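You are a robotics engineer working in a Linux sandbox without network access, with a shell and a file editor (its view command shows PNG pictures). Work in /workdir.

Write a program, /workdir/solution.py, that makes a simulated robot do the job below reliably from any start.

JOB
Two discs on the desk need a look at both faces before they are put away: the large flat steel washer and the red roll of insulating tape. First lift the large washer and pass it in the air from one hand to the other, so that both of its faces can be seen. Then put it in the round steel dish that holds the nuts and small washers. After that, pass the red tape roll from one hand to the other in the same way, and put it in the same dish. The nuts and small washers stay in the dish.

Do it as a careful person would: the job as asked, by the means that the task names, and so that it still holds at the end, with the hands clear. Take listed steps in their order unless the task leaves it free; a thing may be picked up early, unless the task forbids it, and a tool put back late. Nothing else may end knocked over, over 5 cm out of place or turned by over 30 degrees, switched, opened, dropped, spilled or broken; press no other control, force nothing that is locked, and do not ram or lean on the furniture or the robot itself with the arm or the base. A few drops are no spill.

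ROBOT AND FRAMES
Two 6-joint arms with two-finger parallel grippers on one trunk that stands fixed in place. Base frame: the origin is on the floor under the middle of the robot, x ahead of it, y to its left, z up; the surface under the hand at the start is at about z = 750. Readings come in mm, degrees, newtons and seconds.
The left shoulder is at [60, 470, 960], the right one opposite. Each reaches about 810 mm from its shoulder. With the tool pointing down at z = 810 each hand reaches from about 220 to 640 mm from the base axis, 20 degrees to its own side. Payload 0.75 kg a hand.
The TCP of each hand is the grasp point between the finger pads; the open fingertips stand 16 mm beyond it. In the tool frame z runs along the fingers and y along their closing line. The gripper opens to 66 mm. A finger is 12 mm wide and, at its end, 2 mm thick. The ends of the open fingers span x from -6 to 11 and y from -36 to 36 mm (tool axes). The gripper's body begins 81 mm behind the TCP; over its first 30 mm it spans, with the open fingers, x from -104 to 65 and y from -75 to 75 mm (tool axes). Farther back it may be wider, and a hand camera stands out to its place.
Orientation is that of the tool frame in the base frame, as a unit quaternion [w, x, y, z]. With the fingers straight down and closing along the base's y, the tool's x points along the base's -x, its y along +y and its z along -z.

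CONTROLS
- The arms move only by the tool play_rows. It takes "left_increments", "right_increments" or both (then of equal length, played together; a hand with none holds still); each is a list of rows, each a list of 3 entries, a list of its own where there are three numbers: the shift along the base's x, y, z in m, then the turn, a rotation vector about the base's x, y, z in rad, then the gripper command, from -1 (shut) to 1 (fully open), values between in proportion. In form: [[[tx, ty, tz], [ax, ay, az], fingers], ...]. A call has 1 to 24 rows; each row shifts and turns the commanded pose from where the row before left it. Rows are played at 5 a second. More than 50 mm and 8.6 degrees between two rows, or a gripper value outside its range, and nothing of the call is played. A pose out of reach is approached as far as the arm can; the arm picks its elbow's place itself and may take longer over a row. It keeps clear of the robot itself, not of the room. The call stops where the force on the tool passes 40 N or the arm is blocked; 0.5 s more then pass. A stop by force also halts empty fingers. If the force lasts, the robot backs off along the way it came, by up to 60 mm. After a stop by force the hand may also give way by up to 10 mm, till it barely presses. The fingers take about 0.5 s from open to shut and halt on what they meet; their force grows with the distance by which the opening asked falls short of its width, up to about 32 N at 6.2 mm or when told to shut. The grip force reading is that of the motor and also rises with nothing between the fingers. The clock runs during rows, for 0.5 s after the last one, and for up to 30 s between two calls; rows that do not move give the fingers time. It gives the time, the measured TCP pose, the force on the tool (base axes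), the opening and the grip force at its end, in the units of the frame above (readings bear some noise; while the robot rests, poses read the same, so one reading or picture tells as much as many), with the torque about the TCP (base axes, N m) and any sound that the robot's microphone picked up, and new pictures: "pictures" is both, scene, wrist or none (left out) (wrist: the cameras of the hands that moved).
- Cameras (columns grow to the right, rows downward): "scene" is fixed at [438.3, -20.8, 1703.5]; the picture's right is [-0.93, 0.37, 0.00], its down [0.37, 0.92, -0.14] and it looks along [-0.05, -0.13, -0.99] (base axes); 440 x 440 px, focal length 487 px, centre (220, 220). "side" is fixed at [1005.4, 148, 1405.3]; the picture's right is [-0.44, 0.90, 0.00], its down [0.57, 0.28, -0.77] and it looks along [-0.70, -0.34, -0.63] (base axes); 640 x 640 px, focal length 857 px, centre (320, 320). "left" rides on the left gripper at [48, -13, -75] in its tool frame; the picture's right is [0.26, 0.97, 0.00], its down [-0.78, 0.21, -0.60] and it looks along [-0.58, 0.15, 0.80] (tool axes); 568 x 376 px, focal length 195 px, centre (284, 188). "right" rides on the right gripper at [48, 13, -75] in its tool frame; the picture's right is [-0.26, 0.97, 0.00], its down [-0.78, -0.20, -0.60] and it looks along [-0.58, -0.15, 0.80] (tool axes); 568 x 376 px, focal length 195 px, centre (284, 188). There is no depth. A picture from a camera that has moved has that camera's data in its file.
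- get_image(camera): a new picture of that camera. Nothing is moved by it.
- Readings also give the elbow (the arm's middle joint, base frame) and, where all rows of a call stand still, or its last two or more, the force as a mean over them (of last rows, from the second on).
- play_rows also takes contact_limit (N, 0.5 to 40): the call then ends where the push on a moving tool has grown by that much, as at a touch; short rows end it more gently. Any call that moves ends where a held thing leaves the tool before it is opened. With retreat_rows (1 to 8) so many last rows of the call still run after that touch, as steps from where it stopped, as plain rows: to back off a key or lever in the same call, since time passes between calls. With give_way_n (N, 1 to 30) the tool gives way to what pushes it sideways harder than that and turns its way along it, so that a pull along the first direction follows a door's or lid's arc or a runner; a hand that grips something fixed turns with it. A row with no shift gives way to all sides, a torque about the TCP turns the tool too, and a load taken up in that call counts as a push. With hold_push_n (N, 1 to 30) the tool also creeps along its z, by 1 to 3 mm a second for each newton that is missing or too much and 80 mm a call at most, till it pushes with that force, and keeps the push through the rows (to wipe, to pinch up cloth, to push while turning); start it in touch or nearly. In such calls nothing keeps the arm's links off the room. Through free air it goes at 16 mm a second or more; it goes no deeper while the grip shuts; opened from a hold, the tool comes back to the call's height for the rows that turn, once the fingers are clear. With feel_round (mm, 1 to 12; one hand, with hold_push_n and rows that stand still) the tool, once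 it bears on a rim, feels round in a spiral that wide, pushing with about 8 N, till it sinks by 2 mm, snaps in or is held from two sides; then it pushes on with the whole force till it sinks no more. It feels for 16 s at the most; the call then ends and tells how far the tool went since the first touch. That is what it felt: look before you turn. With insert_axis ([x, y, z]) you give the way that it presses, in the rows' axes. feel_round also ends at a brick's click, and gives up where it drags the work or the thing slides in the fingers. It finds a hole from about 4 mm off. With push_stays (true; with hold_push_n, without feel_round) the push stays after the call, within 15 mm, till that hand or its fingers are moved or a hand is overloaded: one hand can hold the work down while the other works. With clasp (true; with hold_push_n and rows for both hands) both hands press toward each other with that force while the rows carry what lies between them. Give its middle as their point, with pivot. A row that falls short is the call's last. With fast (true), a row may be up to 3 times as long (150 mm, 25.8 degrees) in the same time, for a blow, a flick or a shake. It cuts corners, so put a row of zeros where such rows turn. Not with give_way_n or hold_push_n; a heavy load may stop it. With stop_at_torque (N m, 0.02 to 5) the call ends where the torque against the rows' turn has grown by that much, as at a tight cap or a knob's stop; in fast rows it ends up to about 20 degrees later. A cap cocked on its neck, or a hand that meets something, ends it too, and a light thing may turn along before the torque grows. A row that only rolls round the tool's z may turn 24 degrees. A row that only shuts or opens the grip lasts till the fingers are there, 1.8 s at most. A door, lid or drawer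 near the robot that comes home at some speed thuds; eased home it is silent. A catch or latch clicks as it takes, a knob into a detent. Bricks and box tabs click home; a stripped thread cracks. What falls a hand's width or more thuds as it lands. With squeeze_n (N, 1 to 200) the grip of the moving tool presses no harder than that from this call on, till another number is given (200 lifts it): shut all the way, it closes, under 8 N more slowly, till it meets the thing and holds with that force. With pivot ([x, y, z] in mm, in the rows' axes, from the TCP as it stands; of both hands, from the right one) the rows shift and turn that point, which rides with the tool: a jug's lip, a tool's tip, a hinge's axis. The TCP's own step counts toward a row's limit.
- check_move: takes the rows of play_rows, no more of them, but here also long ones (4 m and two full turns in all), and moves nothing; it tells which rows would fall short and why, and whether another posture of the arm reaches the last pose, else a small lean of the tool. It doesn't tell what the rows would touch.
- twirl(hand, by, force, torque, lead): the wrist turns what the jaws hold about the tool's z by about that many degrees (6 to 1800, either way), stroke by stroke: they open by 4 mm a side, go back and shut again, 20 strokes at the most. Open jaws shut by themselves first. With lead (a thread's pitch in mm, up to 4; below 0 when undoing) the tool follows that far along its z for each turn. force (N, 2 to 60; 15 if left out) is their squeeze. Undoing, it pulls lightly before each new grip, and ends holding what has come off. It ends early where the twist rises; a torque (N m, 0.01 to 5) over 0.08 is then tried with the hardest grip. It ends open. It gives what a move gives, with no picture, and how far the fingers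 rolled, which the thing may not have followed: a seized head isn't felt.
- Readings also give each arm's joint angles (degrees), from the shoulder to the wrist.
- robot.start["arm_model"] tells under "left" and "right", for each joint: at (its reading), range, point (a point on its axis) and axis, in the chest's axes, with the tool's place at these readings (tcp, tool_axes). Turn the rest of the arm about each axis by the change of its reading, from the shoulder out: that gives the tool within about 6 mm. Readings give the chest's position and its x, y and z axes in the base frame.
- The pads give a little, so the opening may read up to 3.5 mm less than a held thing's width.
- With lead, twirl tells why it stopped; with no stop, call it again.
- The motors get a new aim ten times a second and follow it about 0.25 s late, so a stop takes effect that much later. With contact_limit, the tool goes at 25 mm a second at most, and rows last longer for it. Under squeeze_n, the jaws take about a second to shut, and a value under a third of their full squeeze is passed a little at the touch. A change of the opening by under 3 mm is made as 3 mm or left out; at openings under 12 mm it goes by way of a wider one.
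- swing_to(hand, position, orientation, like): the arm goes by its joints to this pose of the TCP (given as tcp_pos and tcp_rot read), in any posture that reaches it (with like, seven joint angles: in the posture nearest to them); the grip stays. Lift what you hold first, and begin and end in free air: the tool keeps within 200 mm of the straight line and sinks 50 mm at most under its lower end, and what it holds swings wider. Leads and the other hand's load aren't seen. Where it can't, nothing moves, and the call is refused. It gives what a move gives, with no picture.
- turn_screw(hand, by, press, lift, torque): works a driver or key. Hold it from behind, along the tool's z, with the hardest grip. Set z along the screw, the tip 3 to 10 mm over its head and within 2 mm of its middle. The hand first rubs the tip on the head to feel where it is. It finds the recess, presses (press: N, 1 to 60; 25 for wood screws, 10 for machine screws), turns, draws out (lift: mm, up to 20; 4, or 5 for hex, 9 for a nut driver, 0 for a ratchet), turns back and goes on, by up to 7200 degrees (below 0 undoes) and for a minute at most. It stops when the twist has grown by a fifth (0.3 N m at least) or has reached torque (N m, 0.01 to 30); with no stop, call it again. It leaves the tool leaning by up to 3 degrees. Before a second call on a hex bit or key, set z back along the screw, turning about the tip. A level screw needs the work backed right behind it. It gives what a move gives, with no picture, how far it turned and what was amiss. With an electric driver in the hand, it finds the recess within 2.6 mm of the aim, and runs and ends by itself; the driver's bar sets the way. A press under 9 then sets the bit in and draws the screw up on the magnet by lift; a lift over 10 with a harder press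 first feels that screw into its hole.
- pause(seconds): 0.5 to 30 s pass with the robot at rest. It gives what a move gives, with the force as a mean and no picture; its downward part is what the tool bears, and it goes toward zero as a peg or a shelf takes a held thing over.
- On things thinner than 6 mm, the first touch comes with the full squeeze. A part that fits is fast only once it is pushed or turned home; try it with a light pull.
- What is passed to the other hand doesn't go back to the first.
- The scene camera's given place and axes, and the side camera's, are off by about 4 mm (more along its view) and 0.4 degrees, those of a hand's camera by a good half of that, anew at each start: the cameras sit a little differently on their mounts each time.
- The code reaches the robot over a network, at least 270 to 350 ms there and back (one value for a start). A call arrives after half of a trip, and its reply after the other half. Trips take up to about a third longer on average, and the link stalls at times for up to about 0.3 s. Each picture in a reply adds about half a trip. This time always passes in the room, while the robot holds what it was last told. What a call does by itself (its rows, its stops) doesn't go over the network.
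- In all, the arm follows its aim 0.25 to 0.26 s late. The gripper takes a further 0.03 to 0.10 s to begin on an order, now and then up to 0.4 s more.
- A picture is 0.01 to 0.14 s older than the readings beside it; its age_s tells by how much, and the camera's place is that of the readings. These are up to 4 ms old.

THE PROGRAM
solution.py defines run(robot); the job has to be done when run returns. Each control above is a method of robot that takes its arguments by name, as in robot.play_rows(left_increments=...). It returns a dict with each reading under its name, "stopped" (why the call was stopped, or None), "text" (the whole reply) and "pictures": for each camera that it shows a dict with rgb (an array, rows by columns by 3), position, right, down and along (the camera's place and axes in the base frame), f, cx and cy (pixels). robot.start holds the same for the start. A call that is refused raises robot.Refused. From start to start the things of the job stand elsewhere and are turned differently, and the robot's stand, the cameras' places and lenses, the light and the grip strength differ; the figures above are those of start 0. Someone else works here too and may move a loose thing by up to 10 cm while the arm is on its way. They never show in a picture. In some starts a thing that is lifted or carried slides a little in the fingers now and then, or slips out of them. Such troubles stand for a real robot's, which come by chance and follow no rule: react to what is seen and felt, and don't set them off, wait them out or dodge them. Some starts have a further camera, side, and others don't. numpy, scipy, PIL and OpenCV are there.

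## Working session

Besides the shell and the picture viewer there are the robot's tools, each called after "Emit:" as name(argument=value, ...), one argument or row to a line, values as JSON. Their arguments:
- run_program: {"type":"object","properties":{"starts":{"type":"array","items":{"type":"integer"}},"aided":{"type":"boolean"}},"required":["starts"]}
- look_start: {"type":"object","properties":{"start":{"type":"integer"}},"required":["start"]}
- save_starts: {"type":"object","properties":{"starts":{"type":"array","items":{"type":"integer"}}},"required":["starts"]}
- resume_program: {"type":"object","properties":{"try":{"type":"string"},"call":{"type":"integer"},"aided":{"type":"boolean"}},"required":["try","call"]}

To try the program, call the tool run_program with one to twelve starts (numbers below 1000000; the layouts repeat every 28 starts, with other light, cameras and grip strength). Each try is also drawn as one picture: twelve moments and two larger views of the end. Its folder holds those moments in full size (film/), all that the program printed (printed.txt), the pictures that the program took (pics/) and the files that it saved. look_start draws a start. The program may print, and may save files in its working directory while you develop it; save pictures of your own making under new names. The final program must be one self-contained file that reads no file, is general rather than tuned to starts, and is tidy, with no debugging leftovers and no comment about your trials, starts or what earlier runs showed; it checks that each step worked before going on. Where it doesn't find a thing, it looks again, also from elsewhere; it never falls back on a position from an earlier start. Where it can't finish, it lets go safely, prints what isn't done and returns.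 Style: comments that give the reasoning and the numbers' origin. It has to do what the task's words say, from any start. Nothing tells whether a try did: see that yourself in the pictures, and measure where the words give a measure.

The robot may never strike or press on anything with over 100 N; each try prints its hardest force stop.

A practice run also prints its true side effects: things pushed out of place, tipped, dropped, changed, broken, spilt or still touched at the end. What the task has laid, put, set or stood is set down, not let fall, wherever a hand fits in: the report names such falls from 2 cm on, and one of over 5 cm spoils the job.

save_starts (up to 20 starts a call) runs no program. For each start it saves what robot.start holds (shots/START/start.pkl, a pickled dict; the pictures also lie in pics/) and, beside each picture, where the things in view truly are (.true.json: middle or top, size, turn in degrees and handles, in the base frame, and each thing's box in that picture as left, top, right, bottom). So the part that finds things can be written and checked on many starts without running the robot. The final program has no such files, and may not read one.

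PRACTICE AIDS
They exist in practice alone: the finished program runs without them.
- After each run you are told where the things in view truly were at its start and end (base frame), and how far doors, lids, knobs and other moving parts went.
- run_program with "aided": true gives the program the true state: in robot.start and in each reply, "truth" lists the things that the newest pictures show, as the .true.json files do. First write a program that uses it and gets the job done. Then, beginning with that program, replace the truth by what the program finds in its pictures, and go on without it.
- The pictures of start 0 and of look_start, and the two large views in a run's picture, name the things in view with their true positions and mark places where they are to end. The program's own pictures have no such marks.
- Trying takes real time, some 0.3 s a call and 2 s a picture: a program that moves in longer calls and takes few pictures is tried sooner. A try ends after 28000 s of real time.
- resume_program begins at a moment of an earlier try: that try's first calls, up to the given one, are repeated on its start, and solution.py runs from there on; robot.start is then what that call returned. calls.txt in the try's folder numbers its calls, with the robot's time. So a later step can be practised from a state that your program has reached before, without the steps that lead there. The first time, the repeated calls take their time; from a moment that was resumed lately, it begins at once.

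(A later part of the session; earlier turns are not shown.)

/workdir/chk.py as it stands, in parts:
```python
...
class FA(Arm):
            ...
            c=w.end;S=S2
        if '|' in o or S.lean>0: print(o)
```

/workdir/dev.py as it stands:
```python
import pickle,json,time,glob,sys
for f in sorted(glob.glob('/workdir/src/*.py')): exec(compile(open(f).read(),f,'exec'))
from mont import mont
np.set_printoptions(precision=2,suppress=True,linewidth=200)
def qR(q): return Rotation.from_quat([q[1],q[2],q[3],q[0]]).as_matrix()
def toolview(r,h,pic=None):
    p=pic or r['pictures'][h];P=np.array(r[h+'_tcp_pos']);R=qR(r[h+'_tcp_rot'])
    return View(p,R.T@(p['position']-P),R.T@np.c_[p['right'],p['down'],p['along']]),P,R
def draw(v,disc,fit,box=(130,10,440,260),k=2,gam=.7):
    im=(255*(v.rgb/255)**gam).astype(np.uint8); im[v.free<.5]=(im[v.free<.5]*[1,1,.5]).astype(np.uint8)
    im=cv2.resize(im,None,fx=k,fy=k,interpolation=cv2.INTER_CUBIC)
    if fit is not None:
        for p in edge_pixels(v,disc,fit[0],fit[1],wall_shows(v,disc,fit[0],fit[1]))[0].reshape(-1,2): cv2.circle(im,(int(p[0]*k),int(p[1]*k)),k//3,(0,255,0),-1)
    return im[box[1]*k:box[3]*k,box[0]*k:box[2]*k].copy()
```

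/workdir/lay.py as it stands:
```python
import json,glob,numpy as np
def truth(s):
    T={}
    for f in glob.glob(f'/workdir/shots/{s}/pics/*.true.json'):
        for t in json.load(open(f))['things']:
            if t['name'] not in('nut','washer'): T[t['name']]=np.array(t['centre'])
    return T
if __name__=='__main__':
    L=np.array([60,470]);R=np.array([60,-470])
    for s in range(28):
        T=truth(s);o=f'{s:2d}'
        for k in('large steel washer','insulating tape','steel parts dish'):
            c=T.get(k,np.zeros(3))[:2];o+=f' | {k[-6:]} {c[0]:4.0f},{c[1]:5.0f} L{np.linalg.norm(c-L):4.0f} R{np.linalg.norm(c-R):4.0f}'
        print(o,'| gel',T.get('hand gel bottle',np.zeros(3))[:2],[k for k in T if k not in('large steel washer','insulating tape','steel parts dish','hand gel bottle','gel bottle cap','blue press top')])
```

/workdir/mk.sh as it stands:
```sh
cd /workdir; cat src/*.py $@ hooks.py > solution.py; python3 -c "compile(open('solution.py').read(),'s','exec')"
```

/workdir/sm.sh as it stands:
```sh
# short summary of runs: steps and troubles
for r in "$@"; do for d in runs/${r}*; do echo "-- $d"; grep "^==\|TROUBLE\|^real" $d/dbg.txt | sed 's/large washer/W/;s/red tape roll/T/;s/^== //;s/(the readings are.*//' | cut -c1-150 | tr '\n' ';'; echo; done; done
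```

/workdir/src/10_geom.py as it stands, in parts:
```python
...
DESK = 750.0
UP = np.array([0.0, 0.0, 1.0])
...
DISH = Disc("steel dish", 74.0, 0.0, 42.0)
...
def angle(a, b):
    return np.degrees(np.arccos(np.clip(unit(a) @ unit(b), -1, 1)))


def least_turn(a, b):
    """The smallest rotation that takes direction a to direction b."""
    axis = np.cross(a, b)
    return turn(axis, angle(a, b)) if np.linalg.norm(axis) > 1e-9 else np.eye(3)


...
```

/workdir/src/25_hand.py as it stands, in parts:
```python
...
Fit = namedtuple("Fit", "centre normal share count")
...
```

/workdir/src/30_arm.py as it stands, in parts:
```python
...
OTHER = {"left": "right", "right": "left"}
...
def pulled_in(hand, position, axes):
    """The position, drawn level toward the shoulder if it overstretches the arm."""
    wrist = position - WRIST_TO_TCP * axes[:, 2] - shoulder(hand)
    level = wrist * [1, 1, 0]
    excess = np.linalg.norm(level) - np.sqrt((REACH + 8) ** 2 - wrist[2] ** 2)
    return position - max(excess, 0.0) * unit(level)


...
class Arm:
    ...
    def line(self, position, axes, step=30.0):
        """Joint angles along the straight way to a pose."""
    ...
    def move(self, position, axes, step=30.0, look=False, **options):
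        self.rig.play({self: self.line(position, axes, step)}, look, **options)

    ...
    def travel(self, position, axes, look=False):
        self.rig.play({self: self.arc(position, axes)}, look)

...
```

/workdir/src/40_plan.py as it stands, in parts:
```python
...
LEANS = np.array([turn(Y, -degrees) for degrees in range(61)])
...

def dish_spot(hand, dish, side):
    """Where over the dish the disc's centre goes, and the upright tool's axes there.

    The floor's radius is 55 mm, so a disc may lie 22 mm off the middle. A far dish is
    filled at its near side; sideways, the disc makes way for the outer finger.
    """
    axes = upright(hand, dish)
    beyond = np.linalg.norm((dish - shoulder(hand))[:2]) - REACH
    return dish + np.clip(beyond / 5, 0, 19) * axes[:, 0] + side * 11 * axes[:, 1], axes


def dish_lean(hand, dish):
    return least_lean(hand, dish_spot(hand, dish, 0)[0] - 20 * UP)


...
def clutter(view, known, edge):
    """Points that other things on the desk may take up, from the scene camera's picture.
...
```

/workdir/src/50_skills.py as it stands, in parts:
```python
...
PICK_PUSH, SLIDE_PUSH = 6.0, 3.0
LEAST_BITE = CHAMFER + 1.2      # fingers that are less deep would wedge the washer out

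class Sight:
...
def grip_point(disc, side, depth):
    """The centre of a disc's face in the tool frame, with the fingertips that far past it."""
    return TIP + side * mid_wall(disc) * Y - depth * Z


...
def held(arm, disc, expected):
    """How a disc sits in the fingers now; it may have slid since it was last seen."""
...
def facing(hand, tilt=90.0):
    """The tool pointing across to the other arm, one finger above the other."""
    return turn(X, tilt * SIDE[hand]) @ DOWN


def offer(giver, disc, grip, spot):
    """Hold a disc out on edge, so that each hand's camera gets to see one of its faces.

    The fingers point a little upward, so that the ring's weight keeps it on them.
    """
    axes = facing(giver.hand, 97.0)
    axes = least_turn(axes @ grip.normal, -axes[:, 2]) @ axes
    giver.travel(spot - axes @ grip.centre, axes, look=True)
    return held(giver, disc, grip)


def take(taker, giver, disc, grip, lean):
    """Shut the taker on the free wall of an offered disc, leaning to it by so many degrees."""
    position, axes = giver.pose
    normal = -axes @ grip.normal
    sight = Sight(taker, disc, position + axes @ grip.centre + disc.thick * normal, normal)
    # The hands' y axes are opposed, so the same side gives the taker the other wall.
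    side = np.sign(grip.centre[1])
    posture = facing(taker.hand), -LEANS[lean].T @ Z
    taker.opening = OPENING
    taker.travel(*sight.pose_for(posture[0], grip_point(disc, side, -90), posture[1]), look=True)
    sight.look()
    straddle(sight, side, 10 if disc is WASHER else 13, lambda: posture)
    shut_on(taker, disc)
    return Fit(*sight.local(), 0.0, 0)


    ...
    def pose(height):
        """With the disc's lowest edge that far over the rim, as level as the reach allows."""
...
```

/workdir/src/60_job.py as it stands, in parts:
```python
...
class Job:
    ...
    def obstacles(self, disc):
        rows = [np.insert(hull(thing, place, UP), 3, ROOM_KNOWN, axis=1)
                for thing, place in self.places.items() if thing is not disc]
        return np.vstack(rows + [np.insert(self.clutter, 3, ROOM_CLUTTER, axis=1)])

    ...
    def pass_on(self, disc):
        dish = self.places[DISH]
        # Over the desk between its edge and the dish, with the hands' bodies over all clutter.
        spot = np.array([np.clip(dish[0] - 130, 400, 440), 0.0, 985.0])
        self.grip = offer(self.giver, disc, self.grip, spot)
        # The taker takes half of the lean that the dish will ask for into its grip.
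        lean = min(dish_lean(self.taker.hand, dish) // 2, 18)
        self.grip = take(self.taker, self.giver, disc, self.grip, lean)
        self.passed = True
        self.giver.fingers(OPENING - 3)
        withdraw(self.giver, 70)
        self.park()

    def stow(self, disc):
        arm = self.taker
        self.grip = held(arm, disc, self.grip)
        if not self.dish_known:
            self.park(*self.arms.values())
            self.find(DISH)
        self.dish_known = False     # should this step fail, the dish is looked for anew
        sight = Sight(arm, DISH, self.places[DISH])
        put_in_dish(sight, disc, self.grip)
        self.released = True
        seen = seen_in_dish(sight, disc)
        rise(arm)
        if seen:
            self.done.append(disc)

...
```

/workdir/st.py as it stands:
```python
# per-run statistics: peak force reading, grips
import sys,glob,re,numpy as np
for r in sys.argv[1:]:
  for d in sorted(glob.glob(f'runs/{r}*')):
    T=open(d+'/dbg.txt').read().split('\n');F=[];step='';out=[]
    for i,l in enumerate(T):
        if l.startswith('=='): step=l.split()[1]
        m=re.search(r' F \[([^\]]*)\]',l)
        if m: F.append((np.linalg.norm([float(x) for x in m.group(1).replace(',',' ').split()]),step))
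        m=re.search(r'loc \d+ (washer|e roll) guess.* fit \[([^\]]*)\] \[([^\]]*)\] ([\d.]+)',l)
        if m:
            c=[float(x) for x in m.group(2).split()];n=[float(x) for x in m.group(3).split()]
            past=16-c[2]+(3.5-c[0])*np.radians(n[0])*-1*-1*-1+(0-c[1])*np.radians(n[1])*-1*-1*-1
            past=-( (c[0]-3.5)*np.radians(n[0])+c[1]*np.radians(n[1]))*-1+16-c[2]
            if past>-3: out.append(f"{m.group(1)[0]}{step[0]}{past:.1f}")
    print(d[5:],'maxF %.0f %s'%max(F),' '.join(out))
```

```bash
cd /workdir && bash sm.sh 017; python3 st.py 017; grep -v "^    at" runs/017_start114/dbg.txt | grep -B9 -A2 TROUBLE | cut -c1-150; grep -B7 TROUBLE runs/017_start116/dbg.txt | cut -c1-150;  grep -B7 TROUBLE runs/015_start112/dbg.txt | cut -c1-150
```

```text
-- runs/017_start114
fetch W t0;!! TROUBLE stopped in row 5 (left hand): the force on the tool passed its limit at 40 N ;back_off t23;fetch W t33;fetch W t60;pass_on W t87;stow W t115;indish True;fetch T t133;pass_on T t155;stow T t182;indish True;real 201;
-- runs/017_start116
fetch W t0;pass_on W t25;stow W t53;indish True;fetch T t70;!! TROUBLE the T is not where it was | ;back_off t84;fetch T t94;fetch T t117;pass_on T t139;stow T t166;indish True;real 188;
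017_start114 maxF 25 fetch wf3.6 wf3.5 wf3.8 wf4.7 wf0.7 wf2.9 wp2.1 wp10.4 ws9.2 ws10.4 ef12.3 ef12.2 ep12.2 ep11.7 es11.1 es11.5
017_start116 maxF 30 fetch wf3.4 wf3.6 wp4.1 wp9.6 ws8.9 ws9.1 ef14.3 ef14.1 ef14.1 ef14.6 ef14.6 ep14.5 ep12.2 es11.7 es11.8
  loc 0 washer guess [  7.8  21.4 153.1] [-0.9  1.4] fit [-10.8  22.3 154.5] [3.6 0.7] 1.0 144
  mo l t15 [300.4 186.1 808. ] err [-3.3  4.2 -0.3] [ 0.1 -0.  -0.4] F [ 3 -2  6] w 35.0 q [ 52  20 116  -6  45  90] tilt 5
  loc 1 washer guess [ 3.2 19.1 55.7] [-0.1  0.1] fit [ 5.5 18.  55.1] [-0.1  0. ] 0.91 123
  mo l t17 [299.1 183.9 779.6] err [ 1.3 -0.9 -0.5] [-0.2 -0.   0.3] F [-6  9  5] w 35.0 q [ 52  25 115  -7  41  91] tilt 4
  loc 2 washer guess [ 4.  26.1 26.5] [ 0.1 -0.1] fit [ 4.2 26.2 26.5] [-0.1 -0.4] 0.95 105
  mo l t19 [298.8 183.9 765.5] err [-1.4  2.5 -0.7] [-0.1  0.   0.3] F [ 2 -2  8] w 34.9 q [ 52  27 116  -7  38  91] tilt 4
  press l 3.0 moved [ 0.1 -0.1 -0.1] F [2.3, -1.4, 8.2]
  loc 3 washer guess [ 3.6 21.8 12.2] [ 0.1 -0.2] fit [ 3.2 22.4 12.5] [-0.5  0.2] 0.92 101
  mo l t23 [341.2 119.3 764.7] err [-29.4  45.4   0.4] [ 1.2  0.4 -0.2] F [ 10 -12  -1] w 35.6 q [ 53  30 108  -7  43  91] tilt 5
!! TROUBLE stopped in row 5 (left hand): the force on the tool passed its limit at 40 N (the readings are from after the stop); the commanded pose is 
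== back_off t23
  fingers l 35.0 -> 35.8 gf 0.1 moved [-1.   1.8  0. ] F [3.9, -8.5, 2.6]
  mo r t82 [ 457.1 -147.   823.6] err [-3.6 -2.  -2. ] [-0.1  0.5  0.3] F [3 2 5] w 34.9 q [40 39 78 -1 61  4] tilt 2
  loc 17 e roll guess [ -0.9 -24.6  53.9] [0.5 0.2] fit [ -1.9 -26.5  53.6] [-0.2 -1.1] 0.96 115
    at [ 471.  -169.5  768.2] [-2.1 -0.8]
  mo r t84 [ 459.7 -148.2  795.2] err [0.7 1.4 2.9] [ 0.3 -0.  -0.6] F [-13  -9   4] w 34.9 q [39 42 77 -1 58  4] tilt 2
  loc 18 e roll guess [  4.7 -24.7  29.8] [-0.2  0.2] fit None
  search e roll 376 [-3.3 27.3 30. ] 0.233
  loc 19 e roll guess [-3.3 27.3 30. ] [-0.2  0.2] fit [-4.9 27.1 29.4] [-0.7 -0.6] 1.0 106
!! TROUBLE the red tape roll is not where it was | 
  tr r t112 [ 428.5 -198.5  911. ] err [-0.9  0.1 -6.7] [-1.  -0.1  0.2] F [-12  -9   0] w 34.6 q [37 24 86 -1 70 15] tilt 1
  loc 22 e roll guess [  2.1 -21.9 135.7] [ 0.3 -1. ] fit [ -1.5 -20.4 137.4] [0.6 0.2] 1.0 144
    at [ 435.  -216.9  766.8] [-0.8  1. ]
  mo r t114 [ 429.4 -193.4  822.8] err [-2.5 -3.3 -0.8] [-0.1  0.4  0. ] F [0 0 5] w 34.6 q [37 32 92 -1 58 16] tilt 1
  loc 23 e roll guess [ -0.5 -21.8  55.1] [0.4 0. ] fit None
  search e roll 376 [-46.5  -7.8  54.8] 0.18
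  loc 24 e roll guess [-46.5  -7.8  54.8] [0.4 0. ] fit [-46.7  -6.3  53.9] [ 0.1 -0.8] 1.0 124
!! TROUBLE the red tape roll is not where it was | 
```

```bash
cd /workdir && python3 - <<'E'
s=open('src/40_plan.py').read()
s=s.replace('''def dish_spot(''','''def pass_spot(dish, edge, obstacles):
    """Where a disc changes hands: near the middle between the shoulders, high enough for the
    hands' bodies to clear a bottle, and over bare desk well in from the edge, should it slip."""
    def cost(spot):
        gap = min(np.linalg.norm(obstacles[:, :2] - spot[:2], axis=1).min(initial=999),
                  np.linalg.norm((dish - spot)[:2]) - DISH.outer)
        return 2 * max(70 - gap, 0) + max(edge + 200 - spot[0], 0) + abs(spot[0] - 400) / 2 + abs(spot[1]) / 2

    return min((np.array([x, y, DESK + 235]) for x in range(340, 481, 10) for y in range(-80, 81, 10)),
               key=cost)


def dish_spot(''',1)
open('src/40_plan.py','w').write(s)
s=open('src/50_skills.py').read()
a=s.index('def offer(');b=s.index('def take(')
s=s[:a]+'''def tipped(arm, grip, centre, tilt):
    """The pose that has a held disc at a place, tipped by so many degrees from lying flat."""
    axes = facing(arm.hand, tilt)
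    axes = least_turn(axes @ grip.normal, -axes[:, 2]) @ axes
    return centre - axes @ grip.centre, axes


def offer(giver, disc, grip, spot):
    """Hold a disc out on edge, so that each hand's camera gets to see one of its faces.

    The fingers point a little upward, so that the ring's weight keeps it on them.
    """
    if angle(giver.pose[1][:, 2], -UP) < 60:
        giver.travel(*tipped(giver, grip, spot - 25 * UP, CARRY_TILT))
    giver.move(*tipped(giver, grip, spot, 97.0), look=True)
    return held(giver, disc, grip)


def level_out(taker, grip):
    """Turn a disc that was taken on edge back for carrying, where it is."""
    position, axes = taker.pose
    if angle(axes[:, 2], -UP) > 60:
        taker.move(*tipped(taker, grip, position + axes @ grip.centre - 25 * UP, CARRY_TILT))


'''+s[b:]
s=s.replace('''LEAST_BITE =''','''# A disc that falls on its edge rolls away, so it is carried no steeper than this and only
# stood on edge in place. Some tilt is needed to reach the middle at that height.
CARRY_TILT = 30.0
LEAST_BITE =''')
open('src/50_skills.py','w').write(s)
s=open('src/60_job.py').read()
s=s.replace('''        # Over the desk between its edge and the dish, with the hands' bodies over all clutter.
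        spot = np.array([np.clip(dish[0] - 130, 400, 440), 0.0, 985.0])
''','''        spot = pass_spot(dish, self.edge, self.obstacles(disc))
''')
s=s.replace('''        if not self.dish_known:
''','''        level_out(arm, self.grip)
        if not self.dish_known:
''')
open('src/60_job.py','w').write(s)
s=open('chk.py').read()
a=s.index("        if '|' in o")
s=s[:a]+'''        spot=pass_spot(pl[DISH],edge,ob);g=Fit(grip_point(d,S.side,3),-Z,0,0);A=FA(h,None)
        p,R=tipped(A,g,spot-25*UP,30);pi=pulled_in(h,p,R);path=FA(h,(pi,R)).line(*tipped(A,g,spot,97))
        B=FA(OTHER[h],None);k=min(dish_lean(B.hand,pl[DISH])//2,18);g2=Fit(grip_point(d,S.side,10),-LEANS[k].T@Z,0,0)
        p2,R2=tipped(B,g2,spot-25*UP,30);path2=FA(B.hand,tipped(B,g2,spot,83)).line(p2,R2)
        P=np.array(path);P2=np.array(path2)
        print(s,d.name[-4:],h[0],'edge',int(edge),spot[:2],'pull %.0f %.0f'%(np.linalg.norm(pi-p),np.linalg.norm(pulled_in(B.hand,p2,R2)-p2)),'b %.0f %.0f'%(P[:,4].min(),P2[:,4].min()),'a %.0f %.0f'%(P[:,3].max(),P2[:,3].max()),'dq %.0f %.0f'%(abs(np.diff(P,axis=0)).max(),abs(np.diff(P2,axis=0)).max()))
'''
open('chk2.py','w').write(s)
E
python3 chk2.py | awk 'NR%2==1 || NR<12'
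```

```text
0 sher l edge 288 [480.   0.] pull 34 0 b 52 39 a 114 105 dq 9 13
0 roll l edge 288 [480.   0.] pull 34 0 b 52 39 a 114 105 dq 9 13
1 sher l edge 284 [480.  80.] pull 0 47 b 57 44 a 110 94 dq 8 11
1 roll r edge 284 [480.  80.] pull 90 0 b 47 42 a 115 104 dq 10 12
2 sher r edge 245 [440.   0.] pull 5 0 b 48 47 a 118 99 dq 10 11
2 roll r edge 245 [440.   0.] pull 5 0 b 48 47 a 118 99 dq 10 11
3 sher l edge 292 [450.   0.] pull 12 0 b 49 35 a 117 111 dq 10 14
3 roll l edge 292 [450.   0.] pull 12 0 b 49 35 a 117 111 dq 10 14
4 sher l edge 304 [480.   0.] pull 34 0 b 52 26 a 114 119 dq 9 18
4 roll l edge 304 [480.   0.] pull 34 0 b 52 26 a 114 119 dq 9 18
5 sher r edge 292 [460.   0.] pull 19 0 b 50 24 a 116 123 dq 10 20
6 sher l edge 298 [450.   0.] pull 12 0 b 49 33 a 117 113 dq 10 15
7 sher r edge 251 [450. -10.] pull 5 0 b 50 40 a 116 105 dq 10 13
8 sher l edge 354 [480.   0.] pull 34 0 b 52 26 a 114 119 dq 9 18
9 sher l edge 346 [480.   0.] pull 34 0 b 52 26 a 114 119 dq 9 18
10 sher r edge 296 [460.  80.] pull 77 0 b 45 33 a 118 113 dq 10 14
11 sher l edge 297 [480.   0.] pull 34 0 b 52 28 a 114 117 dq 9 18
12 sher l edge 239 [430. -80.] pull 58 0 b 43 33 a 121 114 dq 11 15
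13 sher l edge 347 [480.   0.] pull 34 0 b 52 31 a 114 114 dq 9 16
14 sher r edge 307 [470.  10.] pull 33 0 b 50 31 a 115 114 dq 9 16
15 sher l edge 299 [480.   0.] pull 34 0 b 52 46 a 114 98 dq 9 11
16 sher l edge 250 [420.   0.] pull 0 0 b 47 29 a 120 119 dq 11 17
17 sher l edge 248 [400.  10.] pull 0 0 b 45 32 a 121 116 dq 11 16
18 sher l edge 244 [420.   0.] pull 0 0 b 47 30 a 120 118 dq 11 16
19 sher l edge 344 [390.   0.] pull 0 0 b 43 25 a 123 125 dq 11 19
20 sher l edge 242 [400.   0.] pull 0 0 b 44 18 a 122 135 dq 11 27
21 sher l edge 337 [480.   0.] pull 34 0 b 52 26 a 114 119 dq 9 18
22 sher r edge 349 [480.   0.] pull 34 0 b 52 33 a 114 111 dq 9 15
23 sher l edge 233 [400.  70.] pull 0 0 b 49 29 a 116 117 dq 10 17
24 sher r edge 294 [470.   0.] pull 27 0 b 51 41 a 115 104 dq 9 12
25 sher r edge 254 [440.  50.] pull 42 0 b 45 34 a 120 114 dq 11 15
26 sher l edge 231 [400. -40.] pull 8 0 b 42 26 a 124 124 dq 12 19
27 sher r edge 299 [480. -50.] pull 2 8 b 55 37 a 112 104 dq 9 14
```

```bash
cd /workdir && python3 - <<'E'
s=open('src/40_plan.py').read()
s=s.replace('''        return 2 * max(70 - gap, 0) + max(edge + 200 - spot[0], 0) + abs(spot[0] - 400) / 2 + abs(spot[1]) / 2
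''','''        inward = spot[0] - edge
        return (2 * max(70 - gap, 0) + max(200 - inward, 0) + max(110 - inward, 0)
                + abs(spot[0] - 400) / 2 + abs(spot[1]) / 2)
''')
open('src/40_plan.py','w').write(s)
s=open('src/50_skills.py').read()
s=s.replace("giver.move(*tipped(giver, grip, spot, 97.0), look=True)","giver.travel(*tipped(giver, grip, spot, 97.0), look=True)")
s=s.replace("taker.move(*tipped(","taker.travel(*tipped(")
open('src/50_skills.py','w').write(s)
E
bash mk.sh
```

```text
(no output)
```

Emit:
run_program(
  starts=[117,118,119,120,121,122,123,124],
)

```text
start 117: the program ran to its end; ended at 179 s after 70 calls; force stops 0; side effects: none; picture: runs/018_start117/film.png
truly, at the start (base frame, mm): large steel washer middle [429.0, 79.0, 752.0], turned 178.0 degrees; steel parts dish middle [603.0, 17.0, 771.0], turned -86.0 degrees; insulating tape middle [346.0, -63.0, 759.0], turned 38.0 degrees; blue press top middle [431.0, -258.0, 850.0], turned to 0.0 degrees (shut 0.0, open 20.0); gel bottle cap middle [431.0, -258.0, 836.0], turned 154.0 degrees; hand gel bottle middle [431.0, -258.0, 794.0], turned 154.0 degrees; washer middle [580.0, 35.0, 765.0], turned -86.0 degrees; washer middle [582.0, -1.0, 765.0], turned -86.0 degrees; nut middle [621.0, 43.0, 768.0], turned -76.0 degrees; nut middle [633.0, 19.0, 768.0], turned -46.0 degrees; nut middle [623.0, -8.0, 768.0], turned -86.0 degrees; rechargeable battery middle [587.0, 379.0, 778.0], turned 95.0 degrees
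truly, at the end (base frame, mm): large steel washer middle [580.0, 23.0, 769.0], turned -140.0 degrees; steel parts dish middle [603.0, 17.0, 771.0], turned -86.0 degrees; insulating tape middle [577.0, 25.0, 780.0], turned -14.0 degrees; parts scale tare button middle [394.0, -710.0, 769.0], slid to -0.0 (shut 0.0, open 2.0); parts scale middle [480.0, -655.0, 759.0], turned -90.0 degrees; blue press top middle [431.0, -258.0, 850.0], turned to 0.0 degrees (shut 0.0, open 20.0); gel bottle cap middle [431.0, -258.0, 836.0], turned 154.0 degrees; rechargeable battery middle [587.0, 451.0, 778.0], turned 21.0 degrees; rechargeable battery middle [587.0, 415.0, 778.0], turned 58.0 degrees; hand gel bottle middle [431.0, -258.0, 794.0], turned 154.0 degrees; rechargeable battery middle [587.0, 379.0, 778.0], turned 95.0 degrees; battery rack middle [605.0, 415.0, 761.0], turned -90.0 degrees; rechargeable battery middle [623.0, 415.0, 778.0], turned -53.0 degrees; rechargeable battery middle [623.0, 379.0, 778.0], turned -16.0 degrees; motor switch middle [532.0, -844.0, 791.0], slid to 0.0 (shut 0.0, open 12.0); motor test rig lid middle [561.0, -850.0, 807.0], turned to -0.0 degrees (shut 0.0, open 125.0)
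truly, parts that move: blue press top turns from 0 (shut) to 20 (open) degrees: 0 at the start, 0 to 0 on the way, 0 at the end; parts scale tare button slides from 0 (shut) to 2 (open) mm: -0 at the start, -0 to -0 on the way, -0 at the end; motor switch slides from 0 (shut) to 12 (open) mm: 0 at the start, 0 to 0 on the way, 0 at the end; motor test rig lid turns from 0 (shut) to 125 (open) degrees: -0 at the start, -0 to -0 on the way, -0 at the end
The large washer was passed and lies in the dish.
The red tape roll was passed and lies in the dish.

start 118: the program ran to its end; ended at 187 s after 68 calls; force stops 0; side effects: big washer was dropped, not set down; large steel washer was let fall 16 cm into its place; picture: runs/018_start118/film.png
truly, at the start (base frame, mm): large steel washer middle [468.0, 169.0, 752.0], turned -48.0 degrees; steel parts dish middle [577.0, -64.0, 771.0], turned -129.0 degrees; insulating tape middle [330.0, -92.0, 759.0], turned 138.0 degrees; blue press top middle [400.0, -343.0, 850.0], turned to 0.0 degrees (shut 0.0, open 20.0); gel bottle cap middle [400.0, -343.0, 836.0], turned 154.0 degrees; hand gel bottle middle [400.0, -343.0, 794.0], turned 154.0 degrees; washer middle [550.0, -63.0, 765.0], turned -129.0 degrees; nut middle [575.0, -96.0, 768.0], turned -129.0 degrees; washer middle [572.0, -35.0, 765.0], turned -129.0 degrees; nut middle [600.0, -83.0, 768.0], turned -89.0 degrees; nut middle [608.0, -57.0, 768.0], turned -119.0 degrees; rechargeable battery middle [587.0, 329.0, 778.0], turned 95.0 degrees; rechargeable battery middle [587.0, 365.0, 778.0], turned 58.0 degrees; rechargeable battery middle [623.0, 329.0, 778.0], turned -16.0 degrees
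truly, at the end (base frame, mm): large steel washer middle [581.0, -40.0, 768.0], turned 61.0 degrees; steel parts dish middle [577.0, -64.0, 771.0], turned -129.0 degrees; insulating tape middle [550.0, -68.0, 781.0], turned -177.0 degrees; blue press top middle [400.0, -343.0, 850.0], turned to 0.0 degrees (shut 0.0, open 20.0); gel bottle cap middle [400.0, -343.0, 836.0], turned 154.0 degrees; hand gel bottle middle [400.0, -343.0, 794.0], turned 154.0 degrees; parts scale tare button middle [394.0, -760.0, 769.0], slid to -0.0 (shut 0.0, open 2.0); parts scale middle [480.0, -705.0, 759.0], turned -90.0 degrees; circuit board middle [605.0, 545.0, 757.0], turned -90.0 degrees; rechargeable battery middle [587.0, 401.0, 778.0], turned 21.0 degrees; rechargeable battery middle [587.0, 365.0, 778.0], turned 58.0 degrees; rechargeable battery middle [623.0, 401.0, 778.0], turned -90.0 degrees; rechargeable battery middle [587.0, 329.0, 778.0], turned 95.0 degrees; battery rack middle [605.0, 365.0, 761.0], turned -90.0 degrees; rechargeable battery middle [623.0, 365.0, 778.0], turned -53.0 degrees; rechargeable battery middle [623.0, 329.0, 778.0], turned -16.0 degrees
truly, parts that move: blue press top turns from 0 (shut) to 20 (open) degrees: 0 at the start, 0 to 0 on the way, 0 at the end; parts scale tare button slides from 0 (shut) to 2 (open) mm: -0 at the start, -0 to -0 on the way, -0 at the end; test button slides from 0 (shut) to 2 (open) mm: -0 at the start, -0 to -0 on the way, -0 at the end
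With the large washer: stopped in row 7 (right hand): the held thing left the tool; the commanded pose is now the measured one.
The large washer was passed and lies in the dish.
The red tape roll was passed and lies in the dish.

start 119: the program ran to its end; ended at 611 s after 220 calls; force stops 1, the hardest at 40 N; side effects: big washer was dropped, not set down; large steel washer was let fall 20 cm into its place; picture: runs/018_start119/film.png
truly, at the start (base frame, mm): large steel washer middle [422.0, 310.0, 752.0], turned -90.0 degrees; steel parts dish middle [554.0, 108.0, 771.0], turned -179.0 degrees; insulating tape middle [387.0, 75.0, 759.0], turned 165.0 degrees; blue press top middle [381.0, -161.0, 850.0], turned to 0.0 degrees (shut 0.0, open 20.0); gel bottle cap middle [381.0, -161.0, 836.0], turned 154.0 degrees; hand gel bottle middle [381.0, -161.0, 794.0], turned 154.0 degrees; nut middle [528.0, 89.0, 768.0], turned -179.0 degrees; nut middle [555.0, 78.0, 768.0], turned -139.0 degrees; washer middle [537.0, 130.0, 765.0], turned -179.0 degrees; nut middle [579.0, 89.0, 768.0], turned -169.0 degrees; washer middle [573.0, 130.0, 765.0], turned -179.0 degrees; rechargeable battery middle [537.0, 429.0, 778.0], turned 95.0 degrees; rechargeable battery middle [537.0, 465.0, 778.0], turned 58.0 degrees; rechargeable battery middle [573.0, 429.0, 778.0], turned -16.0 degrees; rechargeable battery middle [537.0, 501.0, 778.0], turned 21.0 degrees; rechargeable battery middle [573.0, 465.0, 778.0], turned -53.0 degrees
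truly, at the end (base frame, mm): large steel washer middle [354.0, 102.0, 765.0], turned -5.0 degrees; steel parts dish middle [554.0, 108.0, 771.0], turned -179.0 degrees; insulating tape middle [387.0, 75.0, 759.0], turned 165.0 degrees; parts scale tare button middle [344.0, -660.0, 769.0], slid to -0.0 (shut 0.0, open 2.0); parts scale middle [430.0, -605.0, 759.0], turned -90.0 degrees; rechargeable battery middle [537.0, 501.0, 778.0], turned 21.0 degrees; rechargeable battery middle [537.0, 465.0, 778.0], turned 58.0 degrees; rechargeable battery middle [537.0, 429.0, 778.0], turned 95.0 degrees; rechargeable battery middle [573.0, 501.0, 778.0], turned -90.0 degrees; rechargeable battery middle [573.0, 465.0, 778.0], turned -53.0 degrees; battery rack middle [555.0, 465.0, 761.0], turned -90.0 degrees; rechargeable battery middle [573.0, 429.0, 778.0], turned -16.0 degrees; circuit board middle [555.0, 645.0, 757.0], turned -90.0 degrees; blue press top middle [381.0, -161.0, 850.0], turned to 0.0 degrees (shut 0.0, open 20.0); test button middle [660.0, 435.0, 786.0], slid to -0.0 (shut 0.0, open 2.0); monitor lead plug middle [652.0, -490.0, 758.0], turned 0.0 degrees
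truly, parts that move: blue press top turns from 0 (shut) to 20 (open) degrees: 0 at the start, 0 to 0 on the way, 0 at the end; test button slides from 0 (shut) to 2 (open) mm: -0 at the start, -0 to -0 on the way, -0 at the end; battery charger lid turns from 0 (shut) to 125 (open) degrees: -0 at the start, -0 to -0 on the way, -0 at the end; battery tester lid turns from 0 (shut) to 125 (open) degrees: -0 at the start, -0 to -0 on the way, -0 at the end; parts scale tare button slides from 0 (shut) to 2 (open) mm: -0 at the start, -0 to -0 on the way, -0 at the end
With the large washer: stopped in row 16 (right hand): the held thing left the tool; the commanded pose is now the measured one.
With the large washer: stopped in row 1 (right hand): the force on the tool passed its limit at 40 N (the readings are from after the stop); the commanded pose is now the measured one.
With the large washer: stopped in row 14 (right hand): the held thing left the tool; the commanded pose is now the measured one.
With the large washer: the left hand's camera doesn't find the large washer.
With the large washer: the left hand's camera doesn't find the large washer.
With the large washer: the right hand's camera doesn't find the large washer.
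With the large washer: no camera finds the large washer.
With the large washer: the right hand's camera doesn't find the large washer.
With the large washer: the large washer is not where it was.
With the large washer: the large washer is not where it was.
With the large washer: the large washer is not where it was.
With the large washer: the large washer is not where it was.
With the large washer: the large washer is not where it was.
With the large washer: the left hand's camera doesn't find the large washer.
With the large washer: the right hand's camera doesn't find the large washer.
With the large washer: no camera finds the large washer.
The large washer is NOT put away.
The red tape roll is NOT put away.

start 120: the program ran to its end; ended at 154 s after 59 calls; force stops 0; side effects: none; picture: runs/018_start120/film.png
truly, at the start (base frame, mm): large steel washer middle [409.0, 93.0, 752.0], turned -94.0 degrees; steel parts dish middle [626.0, -42.0, 771.0], turned -58.0 degrees; insulating tape middle [398.0, -92.0, 759.0], turned -45.0 degrees; blue press top middle [481.0, -375.0, 850.0], turned to 0.0 degrees (shut 0.0, open 20.0); gel bottle cap middle [481.0, -375.0, 836.0], turned 154.0 degrees; hand gel bottle middle [481.0, -375.0, 794.0], turned 154.0 degrees; washer middle [616.0, -67.0, 765.0], turned -58.0 degrees; washer middle [597.0, -37.0, 765.0], turned -58.0 degrees; nut middle [655.0, -54.0, 768.0], turned -58.0 degrees; nut middle [629.0, -10.0, 768.0], turned -48.0 degrees; nut middle [651.0, -26.0, 768.0], turned -18.0 degrees
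truly, at the end (base frame, mm): large steel washer middle [605.0, -45.0, 770.0], turned 88.0 degrees; steel parts dish middle [626.0, -42.0, 771.0], turned -58.0 degrees; insulating tape middle [600.0, -47.0, 781.0], turned 14.0 degrees; blue press top middle [481.0, -375.0, 850.0], turned to 0.0 degrees (shut 0.0, open 20.0); gel bottle cap middle [481.0, -375.0, 836.0], turned 154.0 degrees; hand gel bottle middle [481.0, -375.0, 794.0], turned 154.0 degrees; parts scale tare button middle [444.0, -710.0, 769.0], slid to -0.0 (shut 0.0, open 2.0); parts scale middle [530.0, -655.0, 759.0], turned -90.0 degrees; rechargeable battery middle [637.0, 415.0, 778.0], turned 58.0 degrees; rechargeable battery middle [637.0, 379.0, 778.0], turned 95.0 degrees; battery rack middle [655.0, 415.0, 761.0], turned -90.0 degrees
truly, parts that move: blue press top turns from 0 (shut) to 20 (open) degrees: 0 at the start, 0 to 0 on the way, 0 at the end; parts scale tare button slides from 0 (shut) to 2 (open) mm: -0 at the start, -0 to -0 on the way, -0 at the end
The large washer was passed and lies in the dish.
The red tape roll was passed and lies in the dish.

start 121: the program ran to its end; ended at 178 s after 70 calls; force stops 0; side effects: none; picture: runs/018_start121/film.png
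truly, at the start (base frame, mm): large steel washer middle [378.0, 43.0, 752.0], turned -70.0 degrees; steel parts dish middle [618.0, -35.0, 771.0], turned -168.0 degrees; insulating tape middle [412.0, -177.0, 759.0], turned 66.0 degrees; blue press top middle [481.0, -289.0, 850.0], turned to 0.0 degrees (shut 0.0, open 20.0); gel bottle cap middle [481.0, -289.0, 836.0], turned 154.0 degrees; hand gel bottle middle [481.0, -289.0, 794.0], turned 154.0 degrees; nut middle [596.0, -58.0, 768.0], turned -168.0 degrees; nut middle [624.0, -64.0, 768.0], turned -128.0 degrees; washer middle [598.0, -17.0, 765.0], turned -168.0 degrees; nut middle [647.0, -49.0, 768.0], turned -158.0 degrees; washer middle [633.0, -9.0, 765.0], turned -168.0 degrees
truly, at the end (base frame, mm): large steel washer middle [597.0, -35.0, 772.0], turned 52.0 degrees; steel parts dish middle [618.0, -35.0, 771.0], turned -168.0 degrees; insulating tape middle [587.0, -40.0, 785.0], turned -104.0 degrees; blue press top middle [481.0, -289.0, 850.0], turned to 0.0 degrees (shut 0.0, open 20.0); gel bottle cap middle [481.0, -289.0, 836.0], turned 154.0 degrees; parts scale tare button middle [444.0, -760.0, 769.0], slid to -0.0 (shut 0.0, open 2.0); parts scale middle [530.0, -705.0, 759.0], turned -90.0 degrees; hand gel bottle middle [481.0, -289.0, 794.0], turned 154.0 degrees
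truly, parts that move: blue press top turns from 0 (shut) to 20 (open) degrees: 0 at the start, 0 to 0 on the way, 0 at the end; parts scale tare button slides from 0 (shut) to 2 (open) mm: -0 at the start, -0 to -0 on the way, -0 at the end
The large washer was passed and lies in the dish.
The red tape roll was passed and lies in the dish.

start 122: the program ran to its end; ended at 189 s after 73 calls; force stops 0; side effects: none; picture: runs/018_start122/film.png
truly, at the start (base frame, mm): large steel washer middle [523.0, 242.0, 752.0], turned 153.0 degrees; steel parts dish middle [597.0, 36.0, 771.0], turned 27.0 degrees; insulating tape middle [442.0, -21.0, 759.0], turned 115.0 degrees; blue press top middle [431.0, -203.0, 850.0], turned to 0.0 degrees (shut 0.0, open 20.0); gel bottle cap middle [431.0, -203.0, 836.0], turned 154.0 degrees; hand gel bottle middle [431.0, -203.0, 794.0], turned 154.0 degrees; nut middle [566.0, 42.0, 768.0], turned 37.0 degrees; rechargeable battery middle [587.0, 379.0, 778.0], turned 95.0 degrees; washer middle [589.0, 7.0, 765.0], turned 27.0 degrees; nut middle [583.0, 63.0, 768.0], turned 67.0 degrees; rechargeable battery middle [587.0, 415.0, 778.0], turned 58.0 degrees; rechargeable battery middle [623.0, 379.0, 778.0], turned -16.0 degrees; washer middle [621.0, 24.0, 765.0], turned 27.0 degrees; nut middle [612.0, 64.0, 768.0], turned 27.0 degrees; rechargeable battery middle [587.0, 451.0, 778.0], turned 21.0 degrees; rechargeable battery middle [623.0, 415.0, 778.0], turned -53.0 degrees
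truly, at the end (base frame, mm): large steel washer middle [572.0, 43.0, 772.0], turned -117.0 degrees; steel parts dish middle [597.0, 36.0, 771.0], turned 27.0 degrees; insulating tape middle [569.0, 48.0, 784.0], turned -64.0 degrees; parts scale tare button middle [394.0, -710.0, 769.0], slid to -0.0 (shut 0.0, open 2.0); parts scale middle [480.0, -655.0, 759.0], turned -90.0 degrees; rechargeable battery middle [587.0, 451.0, 778.0], turned 21.0 degrees; rechargeable battery middle [587.0, 415.0, 778.0], turned 58.0 degrees; blue press top middle [431.0, -203.0, 850.0], turned to 0.0 degrees (shut 0.0, open 20.0); rechargeable battery middle [587.0, 379.0, 778.0], turned 95.0 degrees; rechargeable battery middle [623.0, 451.0, 778.0], turned -90.0 degrees; gel bottle cap middle [431.0, -203.0, 836.0], turned 154.0 degrees; battery rack middle [605.0, 415.0, 761.0], turned -90.0 degrees; rechargeable battery middle [623.0, 415.0, 778.0], turned -53.0 degrees; rechargeable battery middle [623.0, 379.0, 778.0], turned -16.0 degrees; hand gel bottle middle [431.0, -203.0, 794.0], turned 154.0 degrees; motor test rig lid middle [562.0, -850.0, 807.0], turned to -0.0 degrees (shut 0.0, open 125.0)
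truly, parts that move: blue press top turns from 0 (shut) to 20 (open) degrees: 0 at the start, 0 to 0 on the way, 0 at the end; test button slides from 0 (shut) to 2 (open) mm: -0 at the start, -0 to -0 on the way, -0 at the end; motor test rig lid turns from 0 (shut) to 125 (open) degrees: -0 at the start, -0 to -0 on the way, -0 at the end; parts scale tare button slides from 0 (shut) to 2 (open) mm: -0 at the start, -0 to -0 on the way, -0 at the end
The large washer was passed and lies in the dish.
The red tape roll was passed and lies in the dish.

start 123: the program ran to its end; ended at 235 s after 93 calls; force stops 0; side effects: none; picture: runs/018_start123/film.png
truly, at the start (base frame, mm): large steel washer middle [447.0, 48.0, 752.0], turned 118.0 degrees; steel parts dish middle [632.0, -62.0, 771.0], turned -167.0 degrees; insulating tape middle [488.0, -101.0, 759.0], turned -72.0 degrees; blue press top middle [431.0, -309.0, 850.0], turned to 0.0 degrees (shut 0.0, open 20.0); gel bottle cap middle [431.0, -309.0, 836.0], turned 154.0 degrees; hand gel bottle middle [431.0, -309.0, 794.0], turned 154.0 degrees; nut middle [611.0, -85.0, 768.0], turned -167.0 degrees; nut middle [639.0, -91.0, 768.0], turned -127.0 degrees; washer middle [612.0, -44.0, 765.0], turned -167.0 degrees; nut middle [661.0, -76.0, 768.0], turned -157.0 degrees; washer middle [647.0, -36.0, 765.0], turned -167.0 degrees
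truly, at the end (base frame, mm): large steel washer middle [614.0, -59.0, 772.0], turned -128.0 degrees; steel parts dish middle [632.0, -62.0, 771.0], turned -167.0 degrees; insulating tape middle [602.0, -69.0, 785.0], turned -41.0 degrees; parts scale tare button middle [394.0, -660.0, 769.0], slid to -0.0 (shut 0.0, open 2.0); blue press top middle [431.0, -309.0, 850.0], turned to 0.0 degrees (shut 0.0, open 20.0); gel bottle cap middle [431.0, -309.0, 836.0], turned 154.0 degrees; parts scale middle [480.0, -605.0, 759.0], turned -90.0 degrees; hand gel bottle middle [431.0, -309.0, 794.0], turned 154.0 degrees; rechargeable battery middle [587.0, 465.0, 778.0], turned 58.0 degrees; rechargeable battery middle [587.0, 429.0, 778.0], turned 95.0 degrees; battery rack middle [605.0, 465.0, 761.0], turned -90.0 degrees; rechargeable battery middle [623.0, 429.0, 778.0], turned -16.0 degrees; motor test rig lid middle [561.0, -800.0, 807.0], turned to -0.0 degrees (shut 0.0, open 125.0)
truly, parts that move: blue press top turns from 0 (shut) to 20 (open) degrees: 0 at the start, 0 to 0 on the way, 0 at the end; parts scale tare button slides from 0 (shut) to 2 (open) mm: -0 at the start, -0 to -0 on the way, -0 at the end; motor switch slides from 0 (shut) to 12 (open) mm: 0 at the start, 0 to 0 on the way, 0 at the end; motor test rig lid turns from 0 (shut) to 125 (open) degrees: -0 at the start, -0 to -0 on the way, -0 at the end
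With the large washer: stopped in row 6 (left hand): the held thing left the tool; the commanded pose is now the measured one.
With the red tape roll: stopped in row 16 (right hand): the held thing left the tool; the commanded pose is now the measured one.
The large washer was passed and lies in the dish.
The red tape roll was passed and lies in the dish.

start 124: the program ran to its end; ended at 153 s after 58 calls; force stops 0; side effects: none; picture: runs/018_start124/film.png
truly, at the start (base frame, mm): large steel washer middle [279.0, 175.0, 752.0], turned 153.0 degrees; steel parts dish middle [520.0, 29.0, 771.0], turned -91.0 degrees; insulating tape middle [332.0, -35.0, 759.0], turned -10.0 degrees; blue press top middle [336.0, -243.0, 850.0], turned to 0.0 degrees (shut 0.0, open 20.0); gel bottle cap middle [336.0, -243.0, 836.0], turned 154.0 degrees; hand gel bottle middle [336.0, -243.0, 794.0], turned 154.0 degrees; washer middle [498.0, 13.0, 765.0], turned -91.0 degrees; washer middle [498.0, 49.0, 765.0], turned -91.0 degrees; nut middle [538.0, 3.0, 768.0], turned -91.0 degrees; nut middle [550.0, 28.0, 768.0], turned -51.0 degrees; nut middle [540.0, 54.0, 768.0], turned -81.0 degrees; rechargeable battery middle [537.0, 429.0, 778.0], turned 95.0 degrees; rechargeable battery middle [573.0, 429.0, 778.0], turned -16.0 degrees; rechargeable battery middle [537.0, 465.0, 778.0], turned 58.0 degrees; rechargeable battery middle [573.0, 465.0, 778.0], turned -53.0 degrees; battery rack middle [555.0, 465.0, 761.0], turned -90.0 degrees
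truly, at the end (base frame, mm): large steel washer middle [496.0, 20.0, 769.0], turned -164.0 degrees; steel parts dish middle [520.0, 29.0, 771.0], turned -91.0 degrees; insulating tape middle [500.0, 31.0, 780.0], turned 21.0 degrees; parts scale tare button middle [344.0, -660.0, 769.0], slid to -0.0 (shut 0.0, open 2.0); parts scale middle [430.0, -605.0, 759.0], turned -90.0 degrees; rechargeable battery middle [537.0, 465.0, 778.0], turned 58.0 degrees; blue press top middle [336.0, -243.0, 850.0], turned to 0.0 degrees (shut 0.0, open 20.0); rechargeable battery middle [537.0, 429.0, 778.0], turned 95.0 degrees; gel bottle cap middle [336.0, -243.0, 836.0], turned 154.0 degrees; rechargeable battery middle [573.0, 465.0, 778.0], turned -53.0 degrees; battery rack middle [555.0, 465.0, 761.0], turned -90.0 degrees; rechargeable battery middle [573.0, 429.0, 778.0], turned -16.0 degrees; hand gel bottle middle [336.0, -243.0, 794.0], turned 154.0 degrees; monitor lead plug middle [652.0, -491.0, 758.0], turned 0.0 degrees; test button middle [660.0, 435.0, 786.0], slid to -0.0 (shut 0.0, open 2.0); motor test rig middle [504.0, -857.0, 779.0], turned -90.0 degrees
truly, parts that move: blue press top turns from 0 (shut) to 20 (open) degrees: 0 at the start, 0 to 0 on the way, 0 at the end; parts scale tare button slides from 0 (shut) to 2 (open) mm: -0 at the start, -0 to -0 on the way, -0 at the end; motor test rig lid turns from 0 (shut) to 125 (open) degrees: -0 at the start, -0 to -0 on the way, -0 at the end; test button slides from 0 (shut) to 2 (open) mm: -0 at the start, -0 to -0 on the way, -0 at the end
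The large washer was passed and lies in the dish.
The red tape roll was passed and lies in the dish.
```

```bash
cd /workdir && bash sm.sh 018; python3 st.py 018
```

```text
-- runs/018_start117
fetch W t0;fetch W t30;pass_on W t55;stow W t84;indish True;fetch T t104;pass_on T t126;stow T t155;indish True;real 214;
-- runs/018_start118
fetch W t0;pass_on W t24;stow W t53;!! TROUBLE stopped in row 7 (right hand): the held thing left the tool; the commanded pose is now the measured one | ;back_off t60;fetch W t70;indish True;fetch T t109;pass_on T t132;stow T t163;indish True;real 198;
-- runs/018_start119
fetch W t0;fetch W t34;pass_on W t59;!! TROUBLE stopped in row 16 (right hand): the held thing left the tool; the commanded pose is now the measured one | ;back_off t64;fetch W t72;fetch W t94;!! TROUBLE stopped in row 1 (right hand): the force on the tool passed its limit at 40 N ;back_off t115;pass_on W t117;!! TROUBLE stopped in row 14 (right hand): the held thing left the tool; the commanded pose is now the measured one | ;back_off t125;fetch W t133;!! TROUBLE the left hand's camera doesn't find the W | ;back_off t140;fetch W t148;!! TROUBLE the left hand's camera doesn't find the W | ;back_off t181;fetch W t188;!! TROUBLE the right hand's camera doesn't find the W | ;back_off t222;fetch W t230;indish False;!! TROUBLE no camera finds the W | ;back_off t267;fetch W t275;!! TROUBLE the right hand's camera doesn't find the W | ;back_off t283;fetch W t292;!! TROUBLE the W is not where it was | ;back_off t324;fetch W t331;!! TROUBLE the W is not where it was | ;back_off t363;fetch W t371;!! TROUBLE the W is not where it was | ;back_off t403;fetch W t410;!! TROUBLE the W is not where it was | ;back_off t442;fetch W t449;!! TROUBLE the W is not where it was | ;back_off t481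;fetch W t488;!! TROUBLE the left hand's camera doesn't find the W | ;back_off t519;fetch W t526;!! TROUBLE the right hand's camera doesn't find the W | ;back_off t559;fetch W t567;indish False;!! TROUBLE no camera finds the W | ;let_go W t604;back_off t604;real 603;
-- runs/018_start120
fetch W t0;pass_on W t24;stow W t54;indish True;fetch T t75;pass_on T t98;stow T t130;indish True;real 170;
-- runs/018_start121
fetch W t0;pass_on W t26;stow W t54;indish True;fetch T t74;fetch T t101;pass_on T t124;stow T t154;indish True;real 200;
-- runs/018_start122
fetch W t0;fetch W t35;pass_on W t62;stow W t92;indish True;fetch T t112;pass_on T t134;stow T t165;indish True;real 223;
-- runs/018_start123
fetch W t0;!! TROUBLE stopped in row 6 (left hand): the held thing left the tool; the commanded pose is now the measured one | ;back_off t25;fetch W t33;pass_on W t54;stow W t83;indish True;fetch T t103;fetch T t133;pass_on T t156;stow T t184;!! TROUBLE stopped in row 16 (right hand): the held thing left the tool; the commanded pose is now the measured one | ;back_off t190;fetch T t198;stow T t216;indish True;real 259;
-- runs/018_start124
fetch W t0;pass_on W t24;stow W t55;indish True;fetch T t74;pass_on T t98;stow T t128;indish True;real 183;
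018_start117 maxF 30 stow wf3.1 wf3.1 wf2.4 wf2.9 wf3.3 wp2.8 wp9.0 ws8.8 ws9.2 ef15.0 ef14.7 ep14.4 ep12.2 es11.9 es12.0
018_start118 maxF 31 pass_on wf2.3 wf3.6 wp3.6 wp9.0 ws8.3 ef15.4 ef13.3 ep12.9 ep13.9 es13.6 es13.8
018_start119 maxF 32 fetch wf3.1 wf2.6 wf3.6 wf2.7 wf2.2 wf2.4 wf3.6 wf2.7 wf2.5 wf4.3
018_start120 maxF 30 pass_on wf3.0 wf3.6 wp3.7 wp10.7 ws10.4 ws10.5 ws10.6 ef14.5 ef14.2 ep13.6 ep13.3 es12.9 es12.8
018_start121 maxF 34 stow wf4.2 wf4.2 wp4.1 wp10.3 ws10.0 ws10.4 ef14.5 ef15.2 ef18.6 ef14.8 ef14.6 ep14.4 ep12.8 es13.0 es12.9
018_start122 maxF 29 fetch wf3.7 wf3.2 wf3.4 wf3.8 wf2.8 wf2.9 wf2.3 wp2.2 wp10.8 ws9.3 ws9.9 ef14.1 ef13.7 ep13.2 ep13.3 es13.2 es13.3
018_start123 maxF 28 fetch wf1.7 wf3.5 wf3.5 wp3.5 wp8.8 ws8.2 ws8.7 ef12.9 ef18.5 ef13.6 ef13.4 ef15.3 ef16.3 ep16.2 ep12.3 es12.1 ef15.4 ef14.3 es14.3 es14.2
018_start124 maxF 30 stow wf2.9 wf2.9 wp3.6 wp9.8 ws8.7 ws9.2 ef12.0 ef12.0 ep11.6 ep12.8 es12.2 es12.2
```

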